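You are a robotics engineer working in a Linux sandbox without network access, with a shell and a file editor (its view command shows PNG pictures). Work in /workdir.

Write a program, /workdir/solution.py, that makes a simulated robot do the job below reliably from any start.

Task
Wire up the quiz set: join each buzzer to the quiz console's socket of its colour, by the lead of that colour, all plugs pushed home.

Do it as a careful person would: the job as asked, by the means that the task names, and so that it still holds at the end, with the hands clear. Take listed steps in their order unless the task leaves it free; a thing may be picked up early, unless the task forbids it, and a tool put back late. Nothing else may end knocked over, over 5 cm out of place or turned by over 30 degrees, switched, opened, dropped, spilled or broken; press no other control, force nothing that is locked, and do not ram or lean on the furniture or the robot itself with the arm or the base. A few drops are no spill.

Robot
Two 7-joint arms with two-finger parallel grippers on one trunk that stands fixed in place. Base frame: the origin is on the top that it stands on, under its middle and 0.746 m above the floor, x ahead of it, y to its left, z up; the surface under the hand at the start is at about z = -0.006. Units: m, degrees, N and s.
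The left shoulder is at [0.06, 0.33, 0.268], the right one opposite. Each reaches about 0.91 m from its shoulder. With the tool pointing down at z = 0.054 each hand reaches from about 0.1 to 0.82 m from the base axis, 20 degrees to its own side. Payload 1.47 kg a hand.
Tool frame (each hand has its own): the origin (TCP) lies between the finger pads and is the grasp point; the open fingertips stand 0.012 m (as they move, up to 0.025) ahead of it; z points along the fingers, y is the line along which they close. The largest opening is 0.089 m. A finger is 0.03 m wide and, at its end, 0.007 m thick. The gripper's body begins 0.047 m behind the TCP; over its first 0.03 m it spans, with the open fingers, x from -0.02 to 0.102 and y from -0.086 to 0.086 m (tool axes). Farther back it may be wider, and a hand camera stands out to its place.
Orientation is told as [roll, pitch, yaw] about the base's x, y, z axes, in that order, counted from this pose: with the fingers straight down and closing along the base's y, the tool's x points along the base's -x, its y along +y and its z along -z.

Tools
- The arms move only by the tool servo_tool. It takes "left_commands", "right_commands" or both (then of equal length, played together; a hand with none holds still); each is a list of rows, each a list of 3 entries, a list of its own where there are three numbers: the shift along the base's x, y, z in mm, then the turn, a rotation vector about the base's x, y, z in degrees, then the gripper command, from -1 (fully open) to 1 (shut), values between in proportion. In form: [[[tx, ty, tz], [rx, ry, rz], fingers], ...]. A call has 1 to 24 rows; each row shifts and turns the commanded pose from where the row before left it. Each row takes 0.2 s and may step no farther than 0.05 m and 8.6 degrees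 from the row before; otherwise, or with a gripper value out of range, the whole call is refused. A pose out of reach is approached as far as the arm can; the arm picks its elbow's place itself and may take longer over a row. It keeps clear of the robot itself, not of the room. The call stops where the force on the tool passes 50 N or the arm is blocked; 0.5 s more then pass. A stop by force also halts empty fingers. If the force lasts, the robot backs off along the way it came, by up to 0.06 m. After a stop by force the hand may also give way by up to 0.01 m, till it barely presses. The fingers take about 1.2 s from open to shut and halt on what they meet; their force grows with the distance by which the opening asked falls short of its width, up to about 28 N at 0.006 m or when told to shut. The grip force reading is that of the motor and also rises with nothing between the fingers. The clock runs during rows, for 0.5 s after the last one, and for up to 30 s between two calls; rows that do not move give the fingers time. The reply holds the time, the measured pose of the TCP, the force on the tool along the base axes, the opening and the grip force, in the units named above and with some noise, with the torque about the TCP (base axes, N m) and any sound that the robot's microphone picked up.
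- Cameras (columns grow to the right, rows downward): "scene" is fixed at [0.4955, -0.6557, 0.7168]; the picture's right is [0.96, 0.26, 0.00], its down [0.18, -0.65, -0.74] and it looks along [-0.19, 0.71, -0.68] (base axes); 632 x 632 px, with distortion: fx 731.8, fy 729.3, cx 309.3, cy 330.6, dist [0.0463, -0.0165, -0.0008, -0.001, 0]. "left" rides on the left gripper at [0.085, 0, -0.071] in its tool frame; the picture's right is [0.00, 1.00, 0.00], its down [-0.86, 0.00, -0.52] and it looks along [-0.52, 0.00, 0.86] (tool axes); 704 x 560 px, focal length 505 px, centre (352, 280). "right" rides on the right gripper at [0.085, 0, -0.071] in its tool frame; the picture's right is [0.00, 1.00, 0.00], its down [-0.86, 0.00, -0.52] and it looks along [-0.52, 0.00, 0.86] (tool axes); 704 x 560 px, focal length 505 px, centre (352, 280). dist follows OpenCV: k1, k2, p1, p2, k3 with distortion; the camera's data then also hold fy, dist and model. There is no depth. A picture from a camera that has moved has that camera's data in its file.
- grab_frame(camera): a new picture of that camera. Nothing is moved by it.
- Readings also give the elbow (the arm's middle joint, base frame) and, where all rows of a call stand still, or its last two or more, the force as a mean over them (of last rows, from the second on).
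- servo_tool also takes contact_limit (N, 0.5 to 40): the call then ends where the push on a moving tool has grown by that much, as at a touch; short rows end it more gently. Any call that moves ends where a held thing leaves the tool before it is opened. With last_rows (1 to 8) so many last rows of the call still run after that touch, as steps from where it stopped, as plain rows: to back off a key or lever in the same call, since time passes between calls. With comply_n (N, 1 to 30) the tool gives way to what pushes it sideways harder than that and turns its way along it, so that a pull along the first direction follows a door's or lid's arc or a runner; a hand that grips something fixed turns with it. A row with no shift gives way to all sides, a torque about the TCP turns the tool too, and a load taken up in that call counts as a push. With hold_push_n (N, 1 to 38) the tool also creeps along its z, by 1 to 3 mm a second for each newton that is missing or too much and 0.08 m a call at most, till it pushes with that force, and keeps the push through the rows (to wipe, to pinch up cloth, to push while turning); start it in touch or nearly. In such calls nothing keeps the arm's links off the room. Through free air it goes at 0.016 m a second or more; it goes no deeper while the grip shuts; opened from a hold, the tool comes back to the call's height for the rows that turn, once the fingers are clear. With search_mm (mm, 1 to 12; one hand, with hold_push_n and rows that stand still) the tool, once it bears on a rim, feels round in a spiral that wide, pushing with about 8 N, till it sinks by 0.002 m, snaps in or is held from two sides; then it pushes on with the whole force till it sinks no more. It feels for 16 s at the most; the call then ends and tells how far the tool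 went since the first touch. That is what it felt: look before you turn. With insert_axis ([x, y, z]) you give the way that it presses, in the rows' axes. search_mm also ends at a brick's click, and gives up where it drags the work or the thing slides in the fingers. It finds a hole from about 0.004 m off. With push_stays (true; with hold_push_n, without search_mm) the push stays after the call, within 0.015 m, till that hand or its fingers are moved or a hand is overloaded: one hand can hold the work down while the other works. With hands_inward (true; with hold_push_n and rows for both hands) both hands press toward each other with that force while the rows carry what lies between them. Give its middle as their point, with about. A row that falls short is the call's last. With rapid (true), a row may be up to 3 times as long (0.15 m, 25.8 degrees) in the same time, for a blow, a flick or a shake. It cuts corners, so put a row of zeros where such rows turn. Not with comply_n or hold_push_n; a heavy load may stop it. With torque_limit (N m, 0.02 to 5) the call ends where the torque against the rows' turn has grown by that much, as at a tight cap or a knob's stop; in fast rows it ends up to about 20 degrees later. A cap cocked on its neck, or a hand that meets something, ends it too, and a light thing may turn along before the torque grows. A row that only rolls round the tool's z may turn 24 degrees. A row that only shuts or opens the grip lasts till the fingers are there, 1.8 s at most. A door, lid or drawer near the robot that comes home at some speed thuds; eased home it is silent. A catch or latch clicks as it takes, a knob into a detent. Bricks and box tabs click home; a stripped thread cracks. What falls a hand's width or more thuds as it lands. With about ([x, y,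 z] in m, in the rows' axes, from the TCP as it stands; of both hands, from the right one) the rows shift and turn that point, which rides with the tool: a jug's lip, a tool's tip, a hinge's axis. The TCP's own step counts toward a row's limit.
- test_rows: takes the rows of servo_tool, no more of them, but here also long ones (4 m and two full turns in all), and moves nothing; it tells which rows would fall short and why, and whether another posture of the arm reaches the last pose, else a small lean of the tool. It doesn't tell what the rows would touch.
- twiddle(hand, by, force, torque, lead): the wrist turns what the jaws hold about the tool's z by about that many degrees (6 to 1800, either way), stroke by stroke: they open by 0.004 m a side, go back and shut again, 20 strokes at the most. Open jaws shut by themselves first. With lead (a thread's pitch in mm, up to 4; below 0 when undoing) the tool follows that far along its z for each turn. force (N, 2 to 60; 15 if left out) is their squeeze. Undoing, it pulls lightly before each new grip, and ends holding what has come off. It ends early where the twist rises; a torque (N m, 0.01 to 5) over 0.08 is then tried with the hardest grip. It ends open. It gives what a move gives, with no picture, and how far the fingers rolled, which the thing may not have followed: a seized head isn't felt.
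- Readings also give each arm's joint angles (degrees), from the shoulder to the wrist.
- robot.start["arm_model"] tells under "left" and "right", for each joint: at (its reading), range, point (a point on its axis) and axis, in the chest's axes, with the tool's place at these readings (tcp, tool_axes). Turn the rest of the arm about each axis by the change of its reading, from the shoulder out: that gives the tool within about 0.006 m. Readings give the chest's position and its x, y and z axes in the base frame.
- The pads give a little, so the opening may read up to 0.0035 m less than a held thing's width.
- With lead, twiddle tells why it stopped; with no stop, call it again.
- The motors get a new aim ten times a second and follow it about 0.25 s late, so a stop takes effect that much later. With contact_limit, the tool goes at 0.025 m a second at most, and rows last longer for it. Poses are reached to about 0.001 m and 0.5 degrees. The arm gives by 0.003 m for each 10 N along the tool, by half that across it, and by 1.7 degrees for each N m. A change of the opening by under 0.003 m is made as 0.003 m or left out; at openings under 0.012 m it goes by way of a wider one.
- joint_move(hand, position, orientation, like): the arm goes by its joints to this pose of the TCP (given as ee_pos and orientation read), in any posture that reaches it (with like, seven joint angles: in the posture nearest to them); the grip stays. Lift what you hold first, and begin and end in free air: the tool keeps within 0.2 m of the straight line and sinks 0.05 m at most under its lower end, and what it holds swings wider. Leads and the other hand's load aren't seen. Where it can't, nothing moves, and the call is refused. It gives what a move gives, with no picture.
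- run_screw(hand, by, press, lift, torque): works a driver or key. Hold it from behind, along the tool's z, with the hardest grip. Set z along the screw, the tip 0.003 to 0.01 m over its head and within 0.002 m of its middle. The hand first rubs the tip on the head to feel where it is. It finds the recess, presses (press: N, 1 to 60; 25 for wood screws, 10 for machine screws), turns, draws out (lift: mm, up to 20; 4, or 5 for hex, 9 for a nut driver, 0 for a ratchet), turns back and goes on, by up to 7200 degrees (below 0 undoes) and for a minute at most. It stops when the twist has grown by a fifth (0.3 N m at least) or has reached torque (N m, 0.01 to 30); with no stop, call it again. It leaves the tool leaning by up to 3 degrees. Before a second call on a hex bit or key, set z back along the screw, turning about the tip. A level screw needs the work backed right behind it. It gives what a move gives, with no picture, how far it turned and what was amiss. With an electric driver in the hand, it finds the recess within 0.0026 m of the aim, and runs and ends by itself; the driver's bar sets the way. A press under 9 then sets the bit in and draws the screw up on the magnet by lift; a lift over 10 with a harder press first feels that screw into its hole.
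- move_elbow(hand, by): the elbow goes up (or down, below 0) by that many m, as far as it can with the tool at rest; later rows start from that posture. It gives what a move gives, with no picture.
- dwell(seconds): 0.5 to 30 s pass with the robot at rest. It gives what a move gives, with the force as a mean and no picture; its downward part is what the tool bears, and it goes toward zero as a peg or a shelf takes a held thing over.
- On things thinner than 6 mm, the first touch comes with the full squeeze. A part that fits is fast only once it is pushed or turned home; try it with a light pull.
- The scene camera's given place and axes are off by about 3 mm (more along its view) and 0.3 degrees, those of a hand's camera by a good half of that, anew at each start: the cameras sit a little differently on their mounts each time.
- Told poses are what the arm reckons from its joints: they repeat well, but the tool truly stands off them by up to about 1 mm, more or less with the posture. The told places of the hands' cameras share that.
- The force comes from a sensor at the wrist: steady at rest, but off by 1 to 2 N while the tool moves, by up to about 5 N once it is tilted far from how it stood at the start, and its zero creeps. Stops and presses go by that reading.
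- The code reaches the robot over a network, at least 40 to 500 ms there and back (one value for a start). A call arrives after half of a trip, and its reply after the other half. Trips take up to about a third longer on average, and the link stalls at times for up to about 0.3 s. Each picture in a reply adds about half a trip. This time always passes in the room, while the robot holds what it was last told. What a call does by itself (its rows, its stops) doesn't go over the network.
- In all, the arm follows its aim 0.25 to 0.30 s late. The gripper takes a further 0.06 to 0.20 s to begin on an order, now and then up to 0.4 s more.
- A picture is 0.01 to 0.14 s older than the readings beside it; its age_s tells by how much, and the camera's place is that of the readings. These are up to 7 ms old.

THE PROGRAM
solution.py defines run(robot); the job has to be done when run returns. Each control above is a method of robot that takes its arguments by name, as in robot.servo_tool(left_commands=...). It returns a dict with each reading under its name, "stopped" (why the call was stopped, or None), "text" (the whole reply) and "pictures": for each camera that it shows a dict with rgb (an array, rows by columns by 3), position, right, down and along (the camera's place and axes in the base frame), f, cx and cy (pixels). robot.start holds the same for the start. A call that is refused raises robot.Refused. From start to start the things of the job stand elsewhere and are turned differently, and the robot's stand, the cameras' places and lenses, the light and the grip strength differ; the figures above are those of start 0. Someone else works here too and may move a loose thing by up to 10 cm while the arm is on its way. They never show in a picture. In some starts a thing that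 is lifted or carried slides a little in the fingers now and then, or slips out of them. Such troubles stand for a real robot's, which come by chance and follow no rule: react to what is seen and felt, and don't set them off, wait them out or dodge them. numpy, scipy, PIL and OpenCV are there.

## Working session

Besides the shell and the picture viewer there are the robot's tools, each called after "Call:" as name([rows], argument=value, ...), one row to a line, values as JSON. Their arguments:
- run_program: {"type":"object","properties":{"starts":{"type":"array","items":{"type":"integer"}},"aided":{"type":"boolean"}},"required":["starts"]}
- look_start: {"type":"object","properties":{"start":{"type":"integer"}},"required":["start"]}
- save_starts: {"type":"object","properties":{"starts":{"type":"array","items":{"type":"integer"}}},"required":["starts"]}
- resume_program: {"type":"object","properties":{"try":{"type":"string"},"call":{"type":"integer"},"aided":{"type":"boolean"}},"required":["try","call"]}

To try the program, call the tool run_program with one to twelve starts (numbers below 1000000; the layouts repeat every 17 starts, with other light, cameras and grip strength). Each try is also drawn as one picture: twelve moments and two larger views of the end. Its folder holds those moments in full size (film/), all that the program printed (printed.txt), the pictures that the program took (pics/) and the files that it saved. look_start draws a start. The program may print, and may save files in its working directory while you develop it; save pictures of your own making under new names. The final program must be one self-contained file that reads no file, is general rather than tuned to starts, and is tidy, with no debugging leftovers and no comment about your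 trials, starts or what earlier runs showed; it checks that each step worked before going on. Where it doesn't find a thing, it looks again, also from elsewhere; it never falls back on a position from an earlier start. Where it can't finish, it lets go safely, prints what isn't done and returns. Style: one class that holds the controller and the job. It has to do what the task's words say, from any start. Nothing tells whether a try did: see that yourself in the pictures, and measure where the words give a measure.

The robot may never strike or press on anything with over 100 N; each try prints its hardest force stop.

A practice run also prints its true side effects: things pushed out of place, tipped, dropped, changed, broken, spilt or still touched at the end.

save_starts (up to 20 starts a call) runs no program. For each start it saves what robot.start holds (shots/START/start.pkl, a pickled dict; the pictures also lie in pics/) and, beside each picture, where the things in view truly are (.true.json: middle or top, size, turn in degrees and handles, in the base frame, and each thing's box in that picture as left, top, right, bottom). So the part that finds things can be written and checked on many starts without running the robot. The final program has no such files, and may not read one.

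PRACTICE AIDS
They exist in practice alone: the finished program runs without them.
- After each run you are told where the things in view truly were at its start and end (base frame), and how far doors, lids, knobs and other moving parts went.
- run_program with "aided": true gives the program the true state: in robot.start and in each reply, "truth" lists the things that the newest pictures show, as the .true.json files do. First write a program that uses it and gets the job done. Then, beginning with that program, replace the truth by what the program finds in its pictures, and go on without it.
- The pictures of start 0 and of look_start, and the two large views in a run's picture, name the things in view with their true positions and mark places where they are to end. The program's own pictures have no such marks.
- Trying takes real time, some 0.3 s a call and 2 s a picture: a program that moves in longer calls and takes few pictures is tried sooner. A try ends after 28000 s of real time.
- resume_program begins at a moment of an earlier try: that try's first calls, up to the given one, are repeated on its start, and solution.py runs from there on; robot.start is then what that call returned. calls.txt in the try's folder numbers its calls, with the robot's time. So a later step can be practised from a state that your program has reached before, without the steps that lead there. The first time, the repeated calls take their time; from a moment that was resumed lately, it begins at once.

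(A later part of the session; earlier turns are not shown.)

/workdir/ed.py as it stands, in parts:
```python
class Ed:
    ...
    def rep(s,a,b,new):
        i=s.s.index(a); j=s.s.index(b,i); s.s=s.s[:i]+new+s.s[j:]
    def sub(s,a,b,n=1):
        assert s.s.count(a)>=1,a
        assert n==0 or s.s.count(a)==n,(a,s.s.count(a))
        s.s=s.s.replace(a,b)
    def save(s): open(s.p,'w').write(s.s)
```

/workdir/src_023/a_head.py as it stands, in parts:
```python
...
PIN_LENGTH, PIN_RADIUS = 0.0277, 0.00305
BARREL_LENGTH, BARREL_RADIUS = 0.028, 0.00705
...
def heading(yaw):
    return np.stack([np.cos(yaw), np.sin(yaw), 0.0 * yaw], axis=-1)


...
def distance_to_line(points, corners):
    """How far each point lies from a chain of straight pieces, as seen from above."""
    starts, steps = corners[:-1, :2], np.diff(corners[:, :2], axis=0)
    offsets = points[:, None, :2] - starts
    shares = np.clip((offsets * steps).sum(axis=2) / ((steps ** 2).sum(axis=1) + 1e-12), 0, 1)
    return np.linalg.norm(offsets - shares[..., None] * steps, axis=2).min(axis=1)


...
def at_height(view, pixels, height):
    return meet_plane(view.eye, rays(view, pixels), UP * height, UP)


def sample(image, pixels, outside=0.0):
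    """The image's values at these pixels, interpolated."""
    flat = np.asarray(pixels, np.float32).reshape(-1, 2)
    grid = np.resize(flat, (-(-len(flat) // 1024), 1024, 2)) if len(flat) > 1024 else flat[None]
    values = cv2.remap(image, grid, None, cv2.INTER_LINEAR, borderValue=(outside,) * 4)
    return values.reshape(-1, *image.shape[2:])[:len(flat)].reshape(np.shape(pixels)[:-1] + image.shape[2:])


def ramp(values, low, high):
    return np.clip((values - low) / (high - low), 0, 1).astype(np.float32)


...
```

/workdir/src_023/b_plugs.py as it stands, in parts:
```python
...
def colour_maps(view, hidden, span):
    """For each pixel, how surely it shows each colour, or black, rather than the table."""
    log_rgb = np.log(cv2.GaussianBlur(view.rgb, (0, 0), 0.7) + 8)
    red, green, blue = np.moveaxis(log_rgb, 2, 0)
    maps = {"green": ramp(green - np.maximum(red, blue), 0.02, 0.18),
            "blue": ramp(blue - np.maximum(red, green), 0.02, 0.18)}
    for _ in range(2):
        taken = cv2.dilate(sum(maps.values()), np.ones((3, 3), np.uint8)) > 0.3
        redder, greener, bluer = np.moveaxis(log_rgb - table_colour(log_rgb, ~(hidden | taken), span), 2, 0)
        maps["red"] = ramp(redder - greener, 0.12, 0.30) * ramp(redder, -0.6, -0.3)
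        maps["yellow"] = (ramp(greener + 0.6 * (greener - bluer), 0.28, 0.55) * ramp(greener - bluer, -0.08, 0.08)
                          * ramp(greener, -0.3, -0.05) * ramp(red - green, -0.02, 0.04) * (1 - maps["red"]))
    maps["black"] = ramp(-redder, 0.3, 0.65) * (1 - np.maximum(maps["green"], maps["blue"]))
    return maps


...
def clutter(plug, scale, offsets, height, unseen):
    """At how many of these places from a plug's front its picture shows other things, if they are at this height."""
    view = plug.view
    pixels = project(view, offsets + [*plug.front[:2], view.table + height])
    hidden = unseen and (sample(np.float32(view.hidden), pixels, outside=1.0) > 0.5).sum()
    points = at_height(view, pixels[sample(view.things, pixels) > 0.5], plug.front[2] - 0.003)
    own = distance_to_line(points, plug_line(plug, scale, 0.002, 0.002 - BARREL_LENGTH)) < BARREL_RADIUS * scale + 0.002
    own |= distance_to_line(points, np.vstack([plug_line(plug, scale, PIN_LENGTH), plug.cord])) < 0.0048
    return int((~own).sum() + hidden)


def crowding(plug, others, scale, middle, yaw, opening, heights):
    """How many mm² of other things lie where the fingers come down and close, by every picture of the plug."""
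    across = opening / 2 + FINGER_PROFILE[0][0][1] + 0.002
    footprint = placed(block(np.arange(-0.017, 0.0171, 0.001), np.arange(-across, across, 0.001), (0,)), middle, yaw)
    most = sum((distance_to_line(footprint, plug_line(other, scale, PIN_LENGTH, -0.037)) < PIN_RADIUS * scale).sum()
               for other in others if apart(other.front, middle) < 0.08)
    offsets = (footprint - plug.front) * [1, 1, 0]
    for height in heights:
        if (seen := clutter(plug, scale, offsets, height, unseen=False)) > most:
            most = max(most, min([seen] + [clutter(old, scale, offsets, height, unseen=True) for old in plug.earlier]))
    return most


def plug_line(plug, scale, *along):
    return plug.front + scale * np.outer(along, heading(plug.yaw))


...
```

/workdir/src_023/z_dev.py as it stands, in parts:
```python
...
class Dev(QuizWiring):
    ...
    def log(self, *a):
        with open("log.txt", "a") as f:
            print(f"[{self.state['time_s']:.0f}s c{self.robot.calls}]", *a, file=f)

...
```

```bash
cd /workdir && sed -n 730,1002p src/c_job.py
```

```text
        as_expected = np.linalg.norm((front - grasp.front)[::2]) < 0.004
        if sureness < (0.1 if as_expected else 0.25):
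            return True, False
        grasp.front, grasp.axis = front, held_axes(dip + 0.5 * DEG)
        self.seen_middle[grasp.hand] = front[1]
        fit = -18 * DEG < dip < 28 * DEG and front[0] > -0.036 and self.free_pin(grasp) > 0.013
        return fit, cord_on_pin(view, pose, front, dip, self.scale)

    def press(self, hand, way, limit, reach, unloaded):
        """Pushes straight, giving way to the sides, up to a force, a depth or just past a snap; then eases off."""
        start, told, aside = self.pose(hand)[:3], np.zeros(3), np.zeros(3)
        force = np.zeros(3)
        for _ in range(40):
            push = -force @ way
            if self.snapped:
                limit = min(limit, max(GRIP_PUSH - 2, push + 5))
            if push > limit or (self.pose(hand)[:3] - start) @ way > reach:
                break
            aside = 0.5 * aside + 0.00025 * (force + push * way)
            step = aside + way * np.clip(0.0003 * (limit + 3 - push), 0.001, 0.003)
            if self.send(hand, [np.append(step, np.zeros(3)), np.zeros(6)]):
                told = told + step
            elif "left the tool" in self.state["stopped"]:
                told = self.pose(hand)[:3] - start
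            else:
                return
            if "short by" in self.state["text"] or np.linalg.norm(self.pose(hand)[:3] - start - told) > 0.04:
                break
            force = self.force(hand) - unloaded
        self.send(hand, [np.append(0.45 * (self.pose(hand)[:3] - start - told), np.zeros(3))] * 2)

    def push_in(self, grasp):
        """Feels the held plug into its socket and presses it on; tells whether it went well in."""
        hand, socket = grasp.hand, grasp.socket
        way, mouth = heading(socket.yaw), self.aimed(grasp, socket, 0.0, grasp.roll)
        self.settle(hand, shifted(mouth, -0.005 * way))
        unloaded, self.snapped = self.force(hand), False
        self.send(hand, [np.zeros(6)] * 8, hold_push_n=12, search_mm=5, insert_axis=way.tolist())
        depth, *aside = (self.pose(hand) - mouth)[:3] @ turn(UP * socket.yaw)
        if not self.snapped and (depth < 0.005 or np.linalg.norm(aside) > 0.007 or not self.holding(grasp)):
            return False
        self.press(hand, way, GRIP_PUSH, self.free_pin(grasp) + 0.004 - depth, unloaded)
        return self.snapped or (self.pose(hand) - mouth)[:3] @ way > min(0.014, self.free_pin(grasp) - 0.004)

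    def approach(self, grasp):
        """Brings the held plug before its socket, with another roll if need be; tells whether it is there."""
        for _ in range(3):
            grasp.roll, cost = self.way_in(grasp, grasp.socket)
            if np.isinf(cost) or not self.holding(grasp):
                return False
            goal = self.aimed(grasp, grasp.socket, STAND_OFF, grasp.roll)
            if self.travel(grasp.hand, goal, pace=0.025, contact_limit=CORD_PULL):
                return self.holding(grasp)
            if self.holding(grasp):
                grasp.socket.missed.append((grasp.hand, grasp.roll))
            if self.state["stopped"]:
                break
        return False

    def plug_in(self, grasp):
        """Carries a held plug to its socket and pushes it home; tells whether it is in."""
        hand, socket = grasp.hand, grasp.socket
        ready, sheds, pushes = self.approach(grasp), 0, 0
        self.snapped = False
        while ready and pushes < 2:
            fit, hooked = self.check_grip(grasp)
            if not fit:
                break
            if hooked and sheds < 2:
                sheds += 1
                ready = self.shed(grasp) and self.approach(grasp)
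            elif self.push_in(grasp) or not self.holding(grasp):
                return self.leave_plug(grasp)
            else:
                pushes += 1
                self.move(hand, self.aimed(grasp, socket, STAND_OFF, grasp.roll), pace=0.01, rest=1)
                ready = self.holding(grasp)
        if not self.holding(grasp):
            return self.leave_plug(grasp)
        self.lay_down(grasp)
        return False

    def leave_plug(self, grasp):
        """Lets go; tells whether the plug has stayed in a socket, which is looked at unless it snapped."""
        hand, snapped = grasp.hand, self.snapped
        sockets = [socket for socket in self.open_sockets(grasp.plug.colour) if apart(socket.place, self.pose(hand)) < 0.065]
        self.let_go(hand)
        for socket in sockets:
            socket.filled, socket.snapped, socket.pressed = True, snapped, False
            if not snapped:
                self.make_sure(socket, self.read_table(self.picture(hand)))
        return any(socket.filled for socket in sockets)

    def straddle(self, socket, gap, behind):
        """Brings open fingers round the plug in a socket, that far behind its front; gives the grasp if it can."""
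        options, before = [], np.array([*(socket.place - 0.05 * heading(socket.yaw)), 0, 0, wrap(socket.yaw)])
        for hand, turns in product(HANDS, (-1, 0, 1)):
            option = Record(hand=hand, pose=before + [0, 0, 0, 0, 0, 2 * np.pi * turns], socket=socket, part="barrel", opening=0.028,
                            front=self.as_seen(hand, [-behind, 0, FINGER_REACH - 0.0065]), axis=held_axes(0.0))
            option.roll, option.cost = self.way_in(option, socket)
            option.cost += (0.3 * (hand not in socket.seen) + apart(socket.place, self.pose(hand))
                            + 0.05 * abs(option.pose[5] - self.pose(hand)[5]))
            options.append(option)
        grasp = min(options, key=lambda option: option.cost)
        if np.isinf(grasp.cost):
            return None
        pose = self.aimed(grasp, socket, gap - PIN_LENGTH * self.scale, grasp.roll)
        self.opening[grasp.hand] = grasp.opening
        if self.travel(grasp.hand, pose, pace=0.03) and self.settle(grasp.hand, pose):
            return grasp
        socket.missed.append((grasp.hand, grasp.roll))
        self.let_go(grasp.hand)
        return None

    def push_from_behind(self, socket, gap):
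        """Presses a plug home by the back of its barrel, with the fingers loosely round its boot."""
        if grasp := self.straddle(socket, gap, BARREL_LENGTH * self.scale + 0.019):
            hand, way, loose = grasp.hand, heading(socket.yaw), 0.0087 * self.scale
            if self.set_fingers(hand, loose) > loose + 0.003:
                self.set_fingers(hand, grasp.opening)
                self.settle(hand, shifted(self.pose(hand), -0.004 * way))
                self.set_fingers(hand, loose)
            self.snapped = False
            self.press(hand, way, HARD_PUSH, gap + 0.013, self.force(hand))
            socket.snapped, socket.pressed = socket.snapped or self.snapped, True
            self.let_go(hand)

    def plug_in_afresh(self, socket, gap, view):
        """Pulls out a plug that is barely in or won't go home, frees its pin and pushes it in again."""
        socket.pulls += 1
        if grasp := self.straddle(socket, gap, 0.023):
            hand, way = grasp.hand, heading(socket.yaw)
            grasp.width = self.set_fingers(hand, 0.0)
            socket.filled, self.snapped = grasp.width > BARREL_RADIUS, False
            if socket.filled:
                self.press(hand, -way, HARD_PUSH, PIN_LENGTH * self.scale + 0.005 - gap, self.force(hand))
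            if not (socket.filled and self.holding(grasp)) or (socket.place - self.pose(hand)[:3]) @ way < 0.05:
                self.let_go(hand)
                return
            socket.filled = False
            drop = UP * (BARREL_RADIUS - SOCKET_HEIGHT) * self.scale
            grasp.plug = Record(colour=socket.colour, front=socket.place - 0.1 * way + drop, yaw=socket.yaw, view=view)
            grasp.plug.cord, grasp.middle, grasp.trail = plug_line(grasp.plug, self.scale, -0.04, -0.07, -0.1), grasp.plug.front, 0.0
            grasp.pose = shifted(self.aimed(grasp, socket, 0.1 - PIN_LENGTH * self.scale, grasp.roll), drop)
            self.move(hand, self.aimed(grasp, socket, STAND_OFF, grasp.roll), pace=0.01)
            if socket.pressed:
                self.shed(grasp)
            self.plug_in(grasp)

    def make_sure(self, socket, view):
        """Looks whether a socket's plug is home, and takes the next step toward that if it isn't."""
        gap = seat_gap(view, socket, self.seen_place(socket, view.hand), self.scale)
        socket.checked = False
        if gap is None:
            socket.doubts += 1
            empty = any(colour == socket.colour and apart(place, socket.place) < 0.015 for colour, place, _ in find_discs(view, view.table))
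            if empty or (socket.doubts > 2 and not socket.snapped):
                socket.filled, socket.doubts = False, 0
            socket.checked = socket.doubts > 2
        elif gap < SEAT_TOLERANCE * (socket.snapped + socket.pressed) and (socket.snapped or socket.pressed):
            socket.checked = True
        elif (gap < 0.016 and not socket.pressed) or socket.pulls > 2:
            self.push_from_behind(socket, max(gap, 0.0))
        else:
            self.plug_in_afresh(socket, gap, view)

    def inspect(self, slant):
        """Looks at all the plugs that are taken to be in; tells whether each one was home."""
        sockets = sorted((socket for socket in self.sockets.values() if socket.filled), key=lambda each: self.along_row(each.place))
        for _, group in groupby(sockets, key=lambda socket: socket.box == "console" or socket.colour):
            group = list(group)
            for view in self.look_at([np.mean([socket.place for socket in group], axis=0)], 0.22, slant):
                self.read_table(view)
                for socket in group:
                    self.make_sure(socket, view)
        return all(socket.checked for socket in sockets)

    def sight_goal(self, grasp):
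        """Lets the hand that is to do the plugging see the socket with its own camera."""
        if grasp.socket and grasp.hand not in {*grasp.socket.seen, *grasp.socket.looked}:
            grasp.socket.looked.add(grasp.hand)
            self.sight_sockets(grasp.socket.place, [grasp.hand])

    def confirmed(self, grasp):
        """Looks at a chosen grasp from close by; gives it as it is seen there, or None if that calls for a new plan."""
        view, plug = self.close_look(grasp.hand, grasp.pose), grasp.plug
        near = [new for new in self.note_plugs(view) if new.colour == plug.colour and apart(new.front, plug.front) < 0.012]
        if grasp.part == "cord" and not (near and len(near[0].cord) > grasp.trail / 0.005 + 3):
            near = [cord_anew(plug, view, grasp.middle)]
        fresh = self.plan(near, [grasp.hand])
        if fresh and (self.wavering > 2 or (apart(fresh.pose, grasp.pose) < 0.07 and fresh.cost < grasp.cost + 0.8
                                            and abs(fresh.pose[5] - grasp.pose[5]) < 40 * DEG)):
            return fresh
        plug.holds[grasp.part], grasp.weight = [], 0.2
        self.setbacks.append(grasp)
        self.wavering += 1
        return None

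    def step(self, grasp):
        """Carries out a grasp, if it stands a closer look, and what is to follow it."""
        hand, colour, done = grasp.hand, grasp.plug.colour, False
        self.sight_goal(grasp)
        if not (grasp := self.confirmed(grasp)):
            return
        self.sight_goal(grasp)
        if not self.pick(grasp):
            self.let_go(hand, grasp.opening)
        else:
            if grasp.trail < STIFF_CORD and (grasp.part != "barrel" or grasp.crowded or self.overlaid(grasp.plug)):
                self.draw_out(grasp)
            if grasp.socket:
                done = self.plug_in(grasp)
            else:
                self.lay_down(grasp)
        self.plugs = [plug for plug in self.plugs if plug.colour != colour
                      or (grasp.part != "cord" and apart(plug.front, grasp.plug.front) > 0.012)]
        if done:
            self.setbacks = [each for each in self.setbacks if each.plug.colour != colour]
        else:
            self.setbacks.append(grasp)
            self.note_plugs(self.close_look(hand, self.pose(hand)))

    def plug_in_loose_plugs(self):
        """Goes on till all sockets are filled or no more can be done."""
        blind = 0
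        while self.open_sockets() and self.tries_left and blind < 4:
            self.tries_left -= 1
            grasp = self.plan(self.plugs)
            if len(self.plugs) < len(self.open_sockets()) and not (grasp and grasp.cost < REGRASP_COST):
                self.survey(thorough=blind == 2)
                grasp = self.plan(self.plugs)
            if not grasp or grasp.crowded:
                self.look_along_cords()
                grasp = self.plan(self.plugs)
            if not grasp or grasp.crowded:
                grasp = self.plan(self.plugs + list(self.follow_cords()))
            if grasp:
                blind = 0
                self.step(grasp)
            else:
                blind, self.plugs = blind + 1, []

    def withdraw(self):
        """Sets down whatever a hand still holds and takes both hands clear of the work."""
        for hand in HANDS:
            if self.opening[hand] < 0.02:
                pose = self.pose(hand)
                self.move(hand, np.array([*pose[:2], self.table + FINGER_REACH, *pose[3:]]), pace=0.004, contact_limit=3)
                self.let_go(hand)
            self.park(hand)

    def run(self):
        try:
            self.find_row()
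            self.find_sockets()
            for slant in np.array([30, 40, 22] * 2) * DEG:
                try:
                    self.plug_in_loose_plugs()
                    if self.inspect(slant) and not self.open_sockets():
                        break
                except self.robot.Refused as refusal:
                    print("A move was refused:", refusal)
                    self.withdraw()
        except (RuntimeError, self.robot.Refused) as trouble:
            print("Stopped early:", trouble)
        self.withdraw()
        undone = [f"{colour} lead at the {box}" for colour, box in product(COLOURS, ("buzzer", "console"))
                  if not getattr(self.sockets.get((colour, box)), "checked", False)]
        print("Not seen to be home: " + ", ".join(undone) if undone else "All eight plugs are home.")


def run(robot):
    QuizWiring(robot).run()
```

```bash
cd /workdir && cat src/z_dev.py; cat rep.sh; cat t_find.py; cat t_over.py; cat ed.py
```

```text
# ======================= development only =======================
import pickle, time, traceback, os, base64, zlib
np.set_printoptions(precision=1, suppress=True, linewidth=200)
RESUME = None


def _mm(x):
    return np.round(np.asarray(x, float) * 1000, 1)


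def _pose(p):
    return "(%d,%d,%d|%d,%d,%d)" % (*np.round(p[:3] * 1000), *np.round(p[3:] / DEG))


class Counter:
    def __init__(self, robot):
        self._robot, self.calls = robot, 0

    def __getattr__(self, name):
        value = getattr(self._robot, name)
        if name in ("servo_tool", "grab_frame", "move_elbow", "joint_move", "dwell", "test_rows"):
            self.calls += 1
        return value


class Dev(QuizWiring):
    n = 0
    truth = None
    peak = 0

    def log(self, *a):
        with open("log.txt", "a") as f:
            print(f"[{self.state['time_s']:.0f}s c{self.robot.calls}]", *a, file=f)

    def picture(self, camera):
        reply = self.robot.grab_frame(camera=camera)
        self.truth = reply.get("truth")
        view = make_view(reply["pictures"][camera])
        view.hand = camera
        self.n += 1
        self.last_picture = reply["pictures"][camera]
        return view

    def dump(self, kind, **more):
        pic = {k: v for k, v in self.last_picture.items() if k != "rgb"}
        pic["jpg"] = cv2.imencode(".png", self.last_picture["rgb"])[1]
        state = {k: v for k, v in self.state.items() if k not in ("pictures", "text")}
        pickle.dump(dict(picture=pic, truth=self.truth, state=state, table=self.table, seen_table=dict(self.seen_table),
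                         scale=self.scale, **more), open(f"{kind}_{self.n:03d}.pkl", "wb"))

    def keep(self):
        names = "shoulder wrist_sense opening table felt_table seen_table seen_middle scale row domes sockets console n parking tries_left".split()
        pickle.dump({k: getattr(self, k) for k in names}, open(f"job_{self.robot.calls:04d}.bin", "wb"))

    def true_plug(self, colour, front, hint=None):
        best = None
        for t in self.truth or ():
            if t["name"] == colour + " plug":
                yaw, pitch = (t["yaw"] + 90) * DEG, (t["tilt"] - 90) * DEG
                axis = heading(yaw) * np.cos(pitch) + UP * np.sin(pitch)
                if hint is not None and axis @ heading(hint) < 0 and self.state["time_s"] > 60:
                    axis, yaw = -axis, yaw + np.pi
                f = np.array(t["centre"]) + 0.005 * axis
                if best is None or np.linalg.norm(f - front) < np.linalg.norm(best[0] - front):
                    best = f, yaw, t
        return best

    def send(self, hand, steps, **options):
        ok = super().send(hand, steps, **options)
        s = self.state
        f = self.force(hand)
        self.peak = max(self.peak, np.linalg.norm(f))
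        if "hold_push_n" in options:
            self.searched = (s["stopped"] or "-").split(": ", 1)[-1]
            self.searched = self.searched[:7] if "sank" in self.searched else "ODD " + self.searched[:90]
        elif (s["stopped"] and (options.get("contact_limit") != 3 or "passed" in s["stopped"])) or s.get("heard") not in (None, "snap"):
            self.log("  SEND", hand, options, str(s["stopped"]).split(": ", 1)[-1].replace("the force on the tool changed by as much as was asked", "LIMIT" + " " * 70)[:70].strip(), "heard", s.get("heard"), "F", f, "w", s[hand + "_grip_width"])
        return ok

    def move(self, hand, *goals, **options):
        ok = super().move(hand, *goals, **options)
        if not ok and options.get("contact_limit") != 3 and not (self.state["stopped"] and "contact_limit" in options):
            self.log("  MISSED", hand, _pose(goals[-1]), "at", _pose(self.pose(hand)), np.round(self.state[hand + "_joint angles"]).astype(int),
                     [l.split("(", 1)[-1][:80] for l in self.state["text"].splitlines() if "short" in l][:1])
        return ok

    def find_row(self):
        if not RESUME:
            super().find_row()

    def find_sockets(self):
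        if RESUME:
            return
        super().find_sockets()
        self.log("sockets: n %d scale %.3f table %s" % (len(self.sockets), self.scale, {h: float(_mm(z)) for h, z in self.seen_table.items()}), "row yaw %.1f" % (self.row.yaw / DEG), {h: _mm(p[:2]).round().tolist() for h, p in self.parking.items()})
        for k, s in self.sockets.items():
            self.log("    sock", k, {h[0]: _mm(p).tolist() for h, p in s.seen.items()}, "yaw %.1f r %.2f" % (s.yaw / DEG, s.radius * 1000))

    def note_plugs(self, view):
        found = super().note_plugs(view)
        out = []
        for p in found:
            t = self.true_plug(p.colour, p.front, p.yaw)
            e = t and _mm((p.front - t[0]) @ turn(UP * t[1]))[:2]
            out.append(f"{p.colour[0]}({p.front[0]:.3f},{p.front[1]:.3f};{wrap(p.yaw) / DEG:.0f}|{p.sureness:.1f})"
                       + (f"BAD{e}{wrap(p.yaw - t[1]) / DEG:.0f}" if t and (abs(e).max() > 5 or abs(wrap(p.yaw - t[1])) > 8 * DEG) else ""))
        self.log(f" look#{self.n}", view.hand[0], *out)
        self.dump("table", hand=view.hand, solids=[tuple(x) for x in self.solids()], pose=self.pose(view.hand),
                  found=[(p.colour, p.front, p.yaw, p.cord) for p in found])
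        return found

    def step(self, g):
        self.keep()
        self.log("step", g.hand[0], g.plug.colour, g.part, _pose(g.pose), g.socket and g.socket.box, "%.2f" % g.cost)
        super().step(g)

    def pick(self, g):
        table, plan = self.table, g.pose
        ok = super().pick(g)
        self.log(f"PICK#{self.n}", "ok" if ok else "FAILED", g.hand[0], g.plug.colour, g.part, _pose(plan), g.socket and (g.socket.box, round(g.roll / DEG)),
                 "o%.0f c%.1f" % (g.opening * 1000, g.cost), "CROWDED" * bool(g.crowded), "dz", _mm(self.pose(g.hand)[2] - plan[2]), "w", _mm(self.state[g.hand + "_grip_width"]))
        return ok

    def draw_out(self, g):
        super().draw_out(g)
        self.log("  draw", _mm(apart(self.pose(g.hand), g.pose)))

    def shed(self, g):
        ok = super().shed(g)
        self.log("  SHED", ok)
        return ok

    def check_grip(self, g):
        prior = g.front.copy(), g.axis.copy()
        f0 = self.force(g.hand)
        ok = super().check_grip(g)
        pose = self.pose(g.hand)
        axes = tool_axes(pose)
        t = self.true_plug(g.plug.colour, pose[:3] + axes @ g.front, pose[5])
        self.log(f"  grip#{self.n}", "ok" if ok[0] else "UNFIT", "HOOKED" * ok[1], "prior", _mm(prior[0]), "fit", _mm(g.front), "%.1f" % (np.arcsin(g.axis[2]) / DEG),
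                 *(("true", _mm((t[0] - pose[:3]) @ axes), 90 - t[2]["tilt"]) if t else ()), "F%.0f" % np.linalg.norm(f0))
        self.dump("grip", hand=g.hand, pose=pose, prior=prior, as_seen=True, colour=g.plug.colour, width=g.width, socket=(g.socket.seen.get(g.hand), g.socket.yaw))
        return ok

    def push_in(self, g):
        self.peak = 0
        out = super().push_in(g)
        mouth = self.aimed(g, g.socket, 0.0, g.roll)
        self.log("  push", "in" if out else "OUT", self.searched, _mm((self.pose(g.hand) - mouth)[:3] @ turn(UP * g.socket.yaw)), "snap" if self.snapped else "nosnap", "peak %.0f" % self.peak)
        return out

    def push_from_behind(self, socket, gap):
        self.peak = 0
        super().push_from_behind(socket, gap)
        self.log("  behind", socket.colour, socket.box, _mm(gap), "snap" if self.snapped else "NOSNAP", "peak %.0f" % self.peak)

    def plug_in_afresh(self, socket, gap, view):
        self.log("  AFRESH", socket.colour, socket.box, _mm(gap))
        super().plug_in_afresh(socket, gap, view)

    def inspect(self, slant):
        self.keep()
        ok = super().inspect(slant)
        self.log("INSPECT", ok)
        return ok

    def make_sure(self, socket, view):
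        place = self.seen_place(socket, view.hand)
        gap = seat_gap(view, socket, place, self.scale)
        t = self.true_plug(socket.colour, place, socket.yaw)
        self.log(f"  seat#{self.n}", socket.colour, socket.box, "NONE" if gap is None else _mm(gap), *(("true", _mm((place - t[0]) @ heading(socket.yaw))) if t else ()))
        self.dump("seat", hand=view.hand, solids=[tuple(x) for x in self.solids()], pose=self.pose(view.hand), sockets={k: vars(s) for k, s in self.sockets.items()})
        return super().make_sure(socket, view)

    def survey(self, thorough):
        self.log("survey", "THOROUGH" * thorough)
        super().survey(thorough)

    def look_along_cords(self):
        self.log("  ALONG")
        super().look_along_cords()

    def follow_cords(self):
        out = list(super().follow_cords())
        self.log("  FOLLOW", [(p.colour, _mm(p.front), len(p.cord)) for p in out])
        if out:
            self.dump("table", hand=out[-1].view.hand, solids=[tuple(x) for x in self.solids()], pose=self.pose(out[-1].view.hand), found=[(p.colour, p.front, p.yaw, p.cord) for p in out])
        return out

    def unwind(self, hand):
        q, p = self.state[hand + "_joint angles"], self.pose(hand)
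        super().unwind(hand)
        self.log("  UNWIND", hand, np.round(q).astype(int), np.round(self.state[hand + "_joint angles"]).astype(int), _pose(p), _pose(self.pose(hand)), self.state["stopped"])

    def tuck_elbow(self, hand):
        calls, e = self.robot.calls, np.array(self.state[hand + "_elbow"])
        super().tuck_elbow(hand)
        if calls != self.robot.calls:
            sw = [unit(np.cross(self.wrist(hand, self.pose(hand)), x - self.shoulder[hand]))[2] for x in (e, np.array(self.state[hand + "_elbow"]))]
            self.log("  tuck", hand, "%.2f -> %.2f" % tuple(sw), "ODD " + self.state["stopped"] if self.state["stopped"] else "")

    def lay_down(self, g):
        super().lay_down(g)
        self.log("  LAID", _pose(self.pose(g.hand)))


def run(robot):
    if RESUME:
        job = Dev.__new__(Dev)
        vars(job).update(pickle.loads(zlib.decompress(base64.b64decode(RESUME))), robot=Counter(robot), state=robot.start, plugs=[], setbacks=[], snapped=False, picks=0, wavering=0, brushed_at=None, tries_left=60)
        if "left_ee_pos" not in robot.start:
            job.state = robot.dwell(seconds=0.5)
    else:
        job = Dev(Counter(robot))
    t0 = time.time()
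    try:
        job.run()
    except Exception:
        job.log(traceback.format_exc())
        print("CRASH", traceback.format_exc()[-600:])
    job.log("END real %.0f" % (time.time() - t0))
#!/bin/bash
# rep.sh run [start] : notable lines
for d in /workdir/runs/$(printf %03d $1)_start${2:-*}; do echo "== $(basename $d): picks $(grep -c PICK $d/log.txt) steps $(grep -c '] step' $d/log.txt) draws $(grep -c ' draw' $d/log.txt) behind $(grep -c ' behind' $d/log.txt) surveys $(grep -c survey $d/log.txt) $(tail -1 $d/log.txt)"
grep -E "FAILED|CROWDED|SEND|MISSED|UNFIT|HOOKED|OUT|NOSNAP|AFRESH|NONE|LAID|SHED|ODD|FOLLOW|UNWIND|ALONG|THOROUGH|INSPECT False|Error|PICK.* (cord|pin) " $d/log.txt | cut -c1-${W:-170} | head -${N:-25}; done
import sys,glob,pickle,numpy as np
from multiprocessing import Pool
from off import *
def one(a):
    try: d,v,j=table(a)
    except KeyError: return a,[]
    out=[]
    for c in S.COLOURS:
        tr=[]
        for t in d['truth'] or ():
            if t['name']==c+' plug':
                yaw=(t['yaw']+90)*S.DEG; f=np.array(t['centre'])+0.005*S.heading(yaw)
                tr.append([f,yaw,f[2]-d['table'],False])
        for p in S.find_plugs(v,c,v.table,d['scale']):
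            mid=p.front-0.014*S.heading(p.yaw)
            best=min(tr,key=lambda t:S.apart(t[0]-0.014*S.heading(t[1]),mid),default=None)
            e=S.apart(best[0]-0.014*S.heading(best[1]),mid) if best else 1
            dy=abs(S.wrap(p.yaw-best[1]))/S.DEG if best else 0
            kind='false' if e>0.012 else 'rev' if dy>120 else 'off' if dy>10 else 'ok'
            if best and e<0.04 and best[2]>0.016: kind='raised'
            if kind in('ok','off'): best[3]=True
            out.append((kind,c,round(float(p.sureness),2),np.round(S.project(v,mid)).astype(int).tolist(),getattr(p,'edges',0)))
        for f,yaw,h,got in tr:
            px=S.project(v,f+np.outer([0.0,-0.014,-0.028,-0.04],S.heading(yaw)))
            if not got and h<0.016 and S.sample(np.float32(v.hidden),px,1.0).max()==0: out.append(('miss',c,0,np.round(px[1]).astype(int).tolist()))
    return a,out
if __name__=='__main__':
    names=[]
    for f in sorted(glob.glob('runs/0[1-9]*/table_*.pkl')):
        r,s=f.split('/')[1].split('_start'); 
        if int(r)>=int(sys.argv[1]): names.append(f"{int(r)}.{s}:{int(f[-7:-4])}")
    res=Pool(4).map(one,names)
    from collections import Counter
    print(Counter(o[0] for a,out in res for o in out))
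    print('ok sureness pct',np.percentile([o[2] for a,out in res for o in out if o[0]=='ok'],[0,2,5,10,25,50]))
    print('edges',np.percentile([o[4] for a,out in res for o in out if o[0]=='ok'],[0,2,5,10,25,50,90]).round(2),[(o[0][0],round(float(o[4]),2)) for a,out in res for o in out if o[0] in('rev','false')])
    for k in ('rev','false','off','miss'):
        print(k,' '.join(f"{a}{o[1][0]}{o[2] or ''}@{o[3][0]},{o[3][1]}" for a,out in res for o in out if o[0]==k)[:1800])
from off import *
from multiprocessing import Pool
def one(f):
    d=pickle.load(open(f,'rb')); a=f[5:8]+'.'+f.split('start')[1].split('/')[0]+':'+f[-7:-4]
    if not d['found']: return []
    d,v,j=table(a); out=[]
    for c,front,yaw,cord in d['found']:
        pts=S.placed(S.block(np.arange(-0.037,-0.003,0.001),np.arange(-0.009,0.0091,0.001),(0,)),front,yaw)
        px=S.project(v,pts)
        n={o:int((S.sample(v.maps[o]*~v.hidden,px)>0.5).sum()) for o in S.COLOURS if o!=c}
        k=max(2,round(0.2*v.span)); ker=np.ones((k,k),np.uint8)
        m={o:int((S.sample(cv2.morphologyEx(v.maps[o]*~v.hidden,cv2.MORPH_OPEN,ker),px)>0.5).sum()) for o in n}
        g=S.placed(S.block(np.arange(-0.05,0.02,0.0005),np.arange(-0.025,0.025,0.0005),(0,)),front,yaw)
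        im=np.uint8(np.clip(S.sample(v.rgb,S.project(v,g))*1.3,0,255)).reshape(-1,100,3)[:140]
        out.append((a,c,max(n,key=n.get),sum(n.values()),sum(m.values()),im))
    return out
if __name__=='__main__':
    with Pool(8) as p: r=sum(p.map(one,sorted(glob.glob('runs/023*/table_*.pkl')+glob.glob('runs/019*/table_*.pkl'))),[])
    pickle.dump(r,open('/tmp/over.pkl','wb'))
    print(len(r),[(t,sum(x[3]>t for x in r),sum(x[4]>t for x in r)) for t in (0,5,10,20,40)])
    s=sorted([x for x in r if x[3]>8],key=lambda x:x[3])
    s=s[::len(s)//84+1]; ims=[]
    for a,c,o,n,m,im in s:
        im=im.copy(); cv2.putText(im,f'{o[0]} {n} {m}',(2,12),0,0.4,(255,255,255),1); cv2.putText(im,a[1:],(2,135),0,0.4,(255,255,255),1); ims.append(im)
    while len(ims)%14: ims.append(ims[0]*0)
    Image.fromarray(np.vstack([np.hstack(ims[i:i+14]) for i in range(0,len(ims),14)])).save('view/a.png')
class Ed:
    def __init__(s,p): s.p='/workdir/src/'+p; s.s=open(s.p).read()
    def rep(s,a,b,new):
        i=s.s.index(a); j=s.s.index(b,i); s.s=s.s[:i]+new+s.s[j:]
    def sub(s,a,b,n=1):
        assert s.s.count(a)>=1,a
        assert n==0 or s.s.count(a)==n,(a,s.s.count(a))
        s.s=s.s.replace(a,b)
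    def save(s): open(s.p,'w').write(s.s)
```

```bash
cd /workdir && cat off.py; nproc; time python3 t_find.py 22 2>&1 | cut -c1-900
```

```text
"""offline harness: rebuild a view from a table_NNN.pkl"""
import pickle,glob,cv2,numpy as np,importlib.util,sys
from PIL import Image
spec=importlib.util.spec_from_loader('S',None); S=importlib.util.module_from_spec(spec)
exec(''.join(open('/workdir/src/'+f).read() for f in ('a_head.py','b_plugs.py','c_job.py')),S.__dict__)
def load(a):
    r,n=a.split(':')
    f=glob.glob(f"/workdir/runs/{int(r.split(chr(46))[0]):03d}_start{(r.split(chr(46))+[chr(42)])[1]}/*_{int(n):03d}.pkl")[0]
    d=pickle.load(open(f,'rb'))
    d['picture']['rgb']=cv2.imdecode(d['picture']['jpg'],1)
    v=S.make_view(d['picture']); v.hand=d['hand']
    return d,v
def table(a):
    d,v=load(a)
    j=S.QuizWiring.__new__(S.QuizWiring)
    j.state=d['state']; j.table=d['table']; j.seen_table=d['seen_table']; j.scale=d['scale']
    j.pose=lambda h:d['pose']; j.solids=lambda:d['solids']
    j.read_table(v)
    return d,v,j
def draw(v,pts,im,c=(255,255,255),closed=False):
    cv2.polylines(im,[np.int32(np.round(S.project(v,np.asarray(pts))*16))],closed,c,1,cv2.LINE_AA,4)
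2
Counter({'ok': 724, 'off': 34, 'false': 31, 'miss': 25, 'raised': 14, 'rev': 6})
ok sureness pct [1.02   1.443  1.6315 1.77   1.96   2.08  ]
edges [0. 0. 0. 0. 0. 0. 0.] [('r', 0.0), ('f', 0.0), ('f', 0.0), ('r', 0.0), ('f', 0.0), ('f', 0.0), ('f', 0.0), ('f', 0.0), ('f', 0.0), ('f', 0.0), ('f', 0.0), ('f', 0.0), ('f', 0.0), ('f', 0.0), ('f', 0.0), ('f', 0.0), ('f', 0.0), ('f', 0.0), ('f', 0.0), ('r', 0.0), ('f', 0.0), ('f', 0.0), ('f', 0.0), ('r', 0.0), ('f', 0.0), ('f', 0.0), ('r', 0.0), ('r', 0.0), ('f', 0.0), ('f', 0.0), ('f', 0.0), ('f', 0.0), ('f', 0.0), ('f', 0.0), ('f', 0.0), ('f', 0.0), ('f', 0.0)]
rev 22.102:13r1.41@461,438 22.109:50r1.24@671,437 22.109:155b1.04@460,375 23.109:12r1.28@670,306 23.113:18r1.2@631,400 23.113:27r1.31@292,41
false 22.106:34g1.03@333,337 22.106:37g1.13@342,121 22.109:73b1.64@353,248 22.109:76b1.67@363,237 22.109:94b1.46@396,314 22.109:103b1.43@385,317 22.109:105b1.57@352,239 22.109:107b1.88@354,284 22.109:108b1.29@399,301 22.109:109b1.49@343,218 22.109:111b1.56@345,280 22.109:112b1.57@366,226 22.109:118b1.5@370,290 22.109:122b1.88@306,280 22.109:125b1.5@350,233 22.109:132b2.02@339,309 22.109:133b1.45@428,333 22.109:158b1.05@483,309 22.109:160b2.15@231,316 22.109:161b2.03@344,226 23.110:8r1.15@635,310 23.113:8r1.04@553,241 23.113:37y1.06@444,474 23.114:8r1.15@466,309 23.115:8r1.1@509,236 23.116:29r1.12@684,400 23.125:47y2.07@413,336 23.125:48y2.34@453,245 23.125:49y2.26@355,125 23.125:50y2.26@296,154 23.125:51y2.35@352,221
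off 22.102:31b1.13@27,134 22.103:21r1.34@23,377 22.104:35r1.9@370,424 22.104:36r1.97@265,327 22.104:37r1.76@333,292 22.109:67b1.96@348,262 22.109:69b1.72@471,298 22.109:75b1.65@320,243 22.109:78b1.84@311,229 22.109:79b1.75@355,231 22.109:81b1.98@307,226 22.109:82b1.88@367,222 22.109:83b1.7@335,257 22.109:85b1.78@358,260 22.109:87b1.76@342,251 22.109:90b1.7@351,267 22.109:93b1.71@345,290 22.109:95b1.72@361,266 22.109:97b1.69@366,296 22.109:102b1.67@346,281 22.109:104b1.74@357,248 22.109:117b1.62@362,311 22.109:123b1.85@377,134 22.109:124b1.84@313,157 22.109:134b1.66@360,212 22.109:140b1.76@341,306 22.109:141b1.39@371,327 22.109:149b1.86@338,247 22.109:154b2.0@323,290 22.109:157b1.86@294,108 23.111:13r1.08@633,408 23.111:35b1.91@494,224 23.116:9r1.03@682,377 23.118:31r1.52@696,352
miss 22.102:31r@252,473 22.104:30r@4,372 22.107:26y@334,215 22.109:73b@369,229 22.109:76b@381,221 22.109:94b@398,298 22.109:103b@389,300 22.109:107b@360,269 22.109:108b@404,284 22.109:109b@360,198 22.109:111b@348,263 22.109:112b@382,206 22.109:118b@372,273 22.109:122b@323,263 22.109:125b@371,216 22.109:132b@347,294 22.109:133b@428,317 22.109:161b@356,260 23.113:21r@416,556 23.118:45g@285,348 23.125:47y@423,350 23.125:48y@475,236 23.125:49y@362,168 23.125:50y@343,166 23.125:51y@357,258
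real	1m47.572s
user	3m5.363s
sys	0m25.071s
```

```bash
cd /workdir && python3 - <<'E'
from ed import Ed
e=Ed('b_plugs.py')
e.sub('''    log_rgb = np.log(cv2.GaussianBlur(view.rgb, (0, 0), 0.7) + 8)
    red, green, blue = np.moveaxis(log_rgb, 2, 0)
''','''    rgb = cv2.GaussianBlur(view.rgb, (0, 0), 0.7)
    log_rgb = np.log(rgb + 8)
    red, green, blue = np.moveaxis(log_rgb, 2, 0)
    red_hue = ramp((rgb[..., 0] - rgb[..., 1]) / (rgb[..., 0] - rgb.min(axis=2) + 1), 0.5, 0.65)
''')
e.sub('''ramp(redder - greener, 0.12, 0.30) * ramp(redder, -0.6, -0.3)''','''ramp(redder - greener, 0.12, 0.30) * ramp(redder, -0.6, -0.3) * red_hue''')
e.save()
E
time python3 t_find.py 22 2>&1 | cut -c1-900; python3 t_over.py
```

```text
Counter({'ok': 726, 'off': 35, 'false': 30, 'miss': 24, 'raised': 14, 'rev': 6})
ok sureness pct [1.     1.445  1.6325 1.79   1.96   2.085 ]
edges [0. 0. 0. 0. 0. 0. 0.] [('r', 0.0), ('f', 0.0), ('f', 0.0), ('r', 0.0), ('f', 0.0), ('f', 0.0), ('f', 0.0), ('f', 0.0), ('f', 0.0), ('f', 0.0), ('f', 0.0), ('f', 0.0), ('f', 0.0), ('f', 0.0), ('f', 0.0), ('f', 0.0), ('f', 0.0), ('f', 0.0), ('f', 0.0), ('r', 0.0), ('f', 0.0), ('f', 0.0), ('f', 0.0), ('r', 0.0), ('f', 0.0), ('f', 0.0), ('r', 0.0), ('r', 0.0), ('f', 0.0), ('f', 0.0), ('f', 0.0), ('f', 0.0), ('f', 0.0), ('f', 0.0), ('f', 0.0), ('f', 0.0)]
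rev 22.102:13r1.39@460,438 22.109:50r1.24@671,437 22.109:155b1.04@460,375 23.109:12r1.28@670,306 23.113:18r1.2@630,400 23.113:27r1.31@292,41
false 22.106:34g1.03@333,337 22.106:37g1.13@342,121 22.109:73b1.64@353,248 22.109:76b1.67@363,237 22.109:94b1.46@396,314 22.109:103b1.43@385,317 22.109:105b1.57@352,239 22.109:107b1.88@354,284 22.109:108b1.29@399,301 22.109:109b1.49@343,218 22.109:111b1.56@345,280 22.109:112b1.57@366,226 22.109:118b1.5@370,290 22.109:122b1.88@306,280 22.109:125b1.5@350,233 22.109:132b2.02@339,309 22.109:133b1.45@428,333 22.109:158b1.05@483,309 22.109:160b2.15@231,316 22.109:161b2.03@344,226 23.110:8r1.15@636,310 23.113:8r1.04@553,241 23.113:37y1.06@444,474 23.115:8r1.1@509,236 23.116:29r1.12@684,401 23.125:47y2.07@413,336 23.125:48y2.34@453,245 23.125:49y2.26@355,125 23.125:50y2.26@296,154 23.125:51y2.35@352,221
off 22.102:31b1.13@27,134 22.103:21r1.34@23,377 22.104:35r1.9@370,424 22.104:36r1.94@262,329 22.104:37r1.76@333,292 22.109:67b1.96@348,262 22.109:69b1.72@471,298 22.109:75b1.65@320,243 22.109:78b1.84@311,229 22.109:79b1.75@355,231 22.109:81b1.98@307,226 22.109:82b1.88@367,222 22.109:83b1.7@335,257 22.109:85b1.78@358,260 22.109:87b1.76@342,251 22.109:90b1.7@351,267 22.109:93b1.71@345,290 22.109:95b1.72@361,266 22.109:97b1.69@366,296 22.109:102b1.67@346,281 22.109:104b1.74@357,248 22.109:117b1.62@362,311 22.109:123b1.85@377,134 22.109:124b1.84@313,157 22.109:134b1.66@360,212 22.109:140b1.76@341,306 22.109:141b1.39@371,327 22.109:149b1.86@338,247 22.109:154b2.0@323,290 22.109:157b1.86@294,108 23.111:13r1.08@633,408 23.111:35b1.91@494,224 23.115:34y1.01@325,281 23.116:9r1.03@682,377 23.118:31r1.47@696,352
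miss 22.102:31r@252,473 22.104:30r@4,372 22.109:73b@369,229 22.109:76b@381,221 22.109:94b@398,298 22.109:103b@389,300 22.109:107b@360,269 22.109:108b@404,284 22.109:109b@360,198 22.109:111b@348,263 22.109:112b@382,206 22.109:118b@372,273 22.109:122b@323,263 22.109:125b@371,216 22.109:132b@347,294 22.109:133b@428,317 22.109:161b@356,260 23.113:21r@416,556 23.118:45g@285,348 23.125:47y@423,350 23.125:48y@475,236 23.125:49y@362,168 23.125:50y@343,166 23.125:51y@357,258
695 [(0, 81, 75), (5, 73, 72), (10, 70, 69), (20, 65, 65), (40, 53, 52)]
real	1m47.519s
user	3m25.683s
sys	0m3.273s
```

View /workdir/view/a.png

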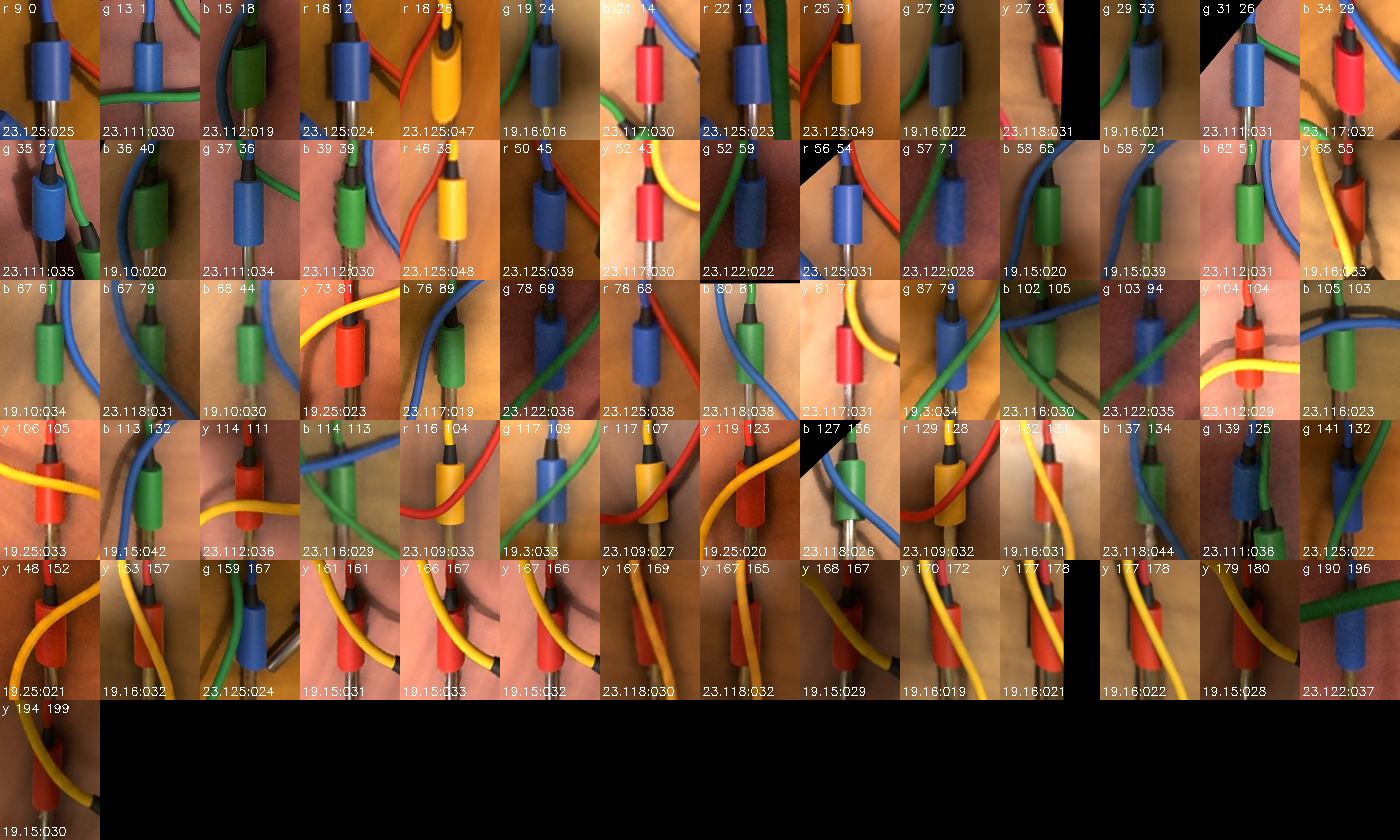

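```bash
cd /workdir && python3 - <<'E'
from ed import Ed
e=Ed('b_plugs.py')
e.rep('''    points = at_height(view, pixels[sample(view.things, pixels) > 0.5], plug.front[2] - 0.003)''','''def crowding(''',
'''    taken = sample(view.things, pixels) > 0.5
    points = at_height(view, pixels[taken], plug.front[2] - 0.003)
    own = distance_to_line(points, plug_line(plug, scale, 0.002, 0.002 - BARREL_LENGTH)) < BARREL_RADIUS * scale + 0.002
    own |= distance_to_line(points, np.vstack([plug_line(plug, scale, PIN_LENGTH), plug.cord])) < 0.0048
    along = (points - plug.front) @ heading(plug.yaw)
    own &= (sample(view.maps[plug.colour], pixels)[taken] > 0.4) | (along > -0.003) | (along < -0.037)
    return int((~own).sum() + hidden)


''')
e.save()
E
cat t_plan.py; cat t_seq.py
```

```text
# t_plan.py RUN.START:n jobcall : plan from a dumped picture
from off import *
import time
a=sys.argv[1]; d,v=load(a); r=a.split(':')[0].split('.')
jobs=sorted(glob.glob(f"runs/{int(r[0]):03d}_start{r[1]}/job_*.bin")); jb=[f for f in jobs if int(f[-8:-4])<=int(sys.argv[2])][-1]
j=S.QuizWiring.__new__(S.QuizWiring); vars(j).update(pickle.load(open(jb,'rb')),state=d['state'],plugs=[],setbacks=[],picks=0,wavering=0)
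t=time.time(); f=j.note_plugs(v); print([(p.colour,p.front.round(3),round(p.yaw/S.DEG)) for p in f],'%.1fs'%(time.time()-t))
for p in f:
    t=time.time(); g=j.plan([p])
    print(p.colour,g and (g.hand,g.part,(g.pose[:3]*1000).round(),(g.pose[3:]/S.DEG).round(),g.socket and g.socket.box,round(g.cost,2),g.crowded),'%.1fs'%(time.time()-t))
    if g and not g.socket:
        t=time.time(); q=j.resting_place(g); print('  rest',(q[:3]*1000).round(),(q[3:]/S.DEG).round(),'%.1fs'%(time.time()-t))
# t_seq.py RUN.START jobcall n n n : feed pictures in turn, plan after each
from off import *
import time
r=sys.argv[1]; run,st=r.split('.')
jobs=sorted(glob.glob(f"runs/{int(run):03d}_start{st}/job_*.bin")); jb=[f for f in jobs if int(f[-8:-4])<=int(sys.argv[2])][-1]
j=S.QuizWiring.__new__(S.QuizWiring); vars(j).update(pickle.load(open(jb,'rb')),plugs=[],setbacks=[],picks=0,wavering=0)
for n in sys.argv[3:]:
    d,v=load(f'{r}:{n}'); j.state=d['state']
    t=time.time(); f=j.note_plugs(v)
    for p in f:
        g=j.plan([p])
        print(n,p.colour,len(p.earlier),g and (g.hand,g.part,(g.pose[:3]*1000).round(),(g.pose[3:]/S.DEG).round(),g.socket and g.socket.box,round(g.cost,2),g.crowded),'%.1fs'%(time.time()-t))
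```

```bash
cd /workdir && grep -n -E "look#(2[89]|3[0-5]) |PICK#(2[89]|3[0-5])|step" runs/023_start118/log.txt | cut -c1-200 | head -40; python3 t_seq.py 23.118 140 30 31 32
```

```text
17:[33s c24] step r red barrel (388,5,17|0,0,375) console 0.79
24:[99s c69] step r blue barrel (331,-75,16|0,0,354) console 0.85
26:[101s c71] step r blue barrel (353,-43,16|0,0,359) console 0.69
33:[158s c110] step l yellow barrel (311,251,16|0,0,4) buzzer 0.86
38:[202s c134] step r green barrel (406,-298,16|0,0,353) console 1.08
45:[271s c174] step r blue barrel (323,-146,16|0,0,355) buzzer 0.80
50:[318s c198] step r green barrel (400,-386,16|0,0,343) buzzer 0.72
52:[320s c200] step l yellow pin (382,199,16|0,0,13) None 2.54
60:[387s c243]  look#30 l r(0.391,0.078;11|1.0)BAD[-1.9 -5. ]-8
61:[393s c246]  look#31 r r(0.392,0.074;7|1.5)BAD[-1.7 -9.5]-12 g(0.376,-0.307;-61|1.8)
62:[393s c246] step l red barrel (375,72,16|0,0,7) buzzer 1.23
63:[400s c249]  look#32 l r(0.389,0.082;19|1.4)
64:[409s c254] PICK#32 ok l red barrel (370,76,16|0,0,19) ('buzzer', 0) o26 c1.2  dz 0.9 w 14.5
68:[440s c263]  look#33 l r(0.383,0.137;1|2.0)
69:[440s c263] step l red barrel (363,136,16|0,0,1) buzzer 1.37
70:[442s c265]  look#34 l r(0.383,0.136;1|2.0)
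71:[451s c270] PICK#34 ok l red barrel (363,136,16|0,0,1) ('buzzer', -7) o26 c1.4  dz 0.7 w 14.0
74:[479s c278]  look#35 l r(0.354,0.138;-8|1.9)
75:[479s c278] step l red barrel (334,141,16|0,0,-8) buzzer 1.49
82:[502s c294] step r green pin (388,-331,16|0,0,299) None 2.88
84:[508s c297] step r red pin (372,126,16|0,0,348) None 3.20
90:[533s c312] step l red barrel (361,166,16|0,0,-1) buzzer 2.42
99:[616s c353] step r green cord (306,-242,16|0,0,350) None 2.91
105:[645s c368] step r green cord (397,-76,16|0,0,356) None 3.14
111:[670s c383] step r green barrel (372,-91,16|0,0,348) buzzer 1.28
30 red 0 ('left', 'barrel', array([373.,  75.,  16.]), array([-0., -0., 11.]), 'buzzer', np.float64(5.85), True) 0.6s
31 red 1 ('left', 'barrel', array([375.,  72.,  16.]), array([-0., -0.,  7.]), 'buzzer', np.float64(3.84), True) 0.5s
31 green 0 ('right', 'pin', array([ 388., -331.,   16.]), array([ -0.,  -0., 299.]), None, np.float64(2.83), False) 0.9s
32 red 0 ('left', 'barrel', array([363.,  73.,  16.]), array([-0., -0., 19.]), 'buzzer', np.float64(5.15), True) 0.6s
```

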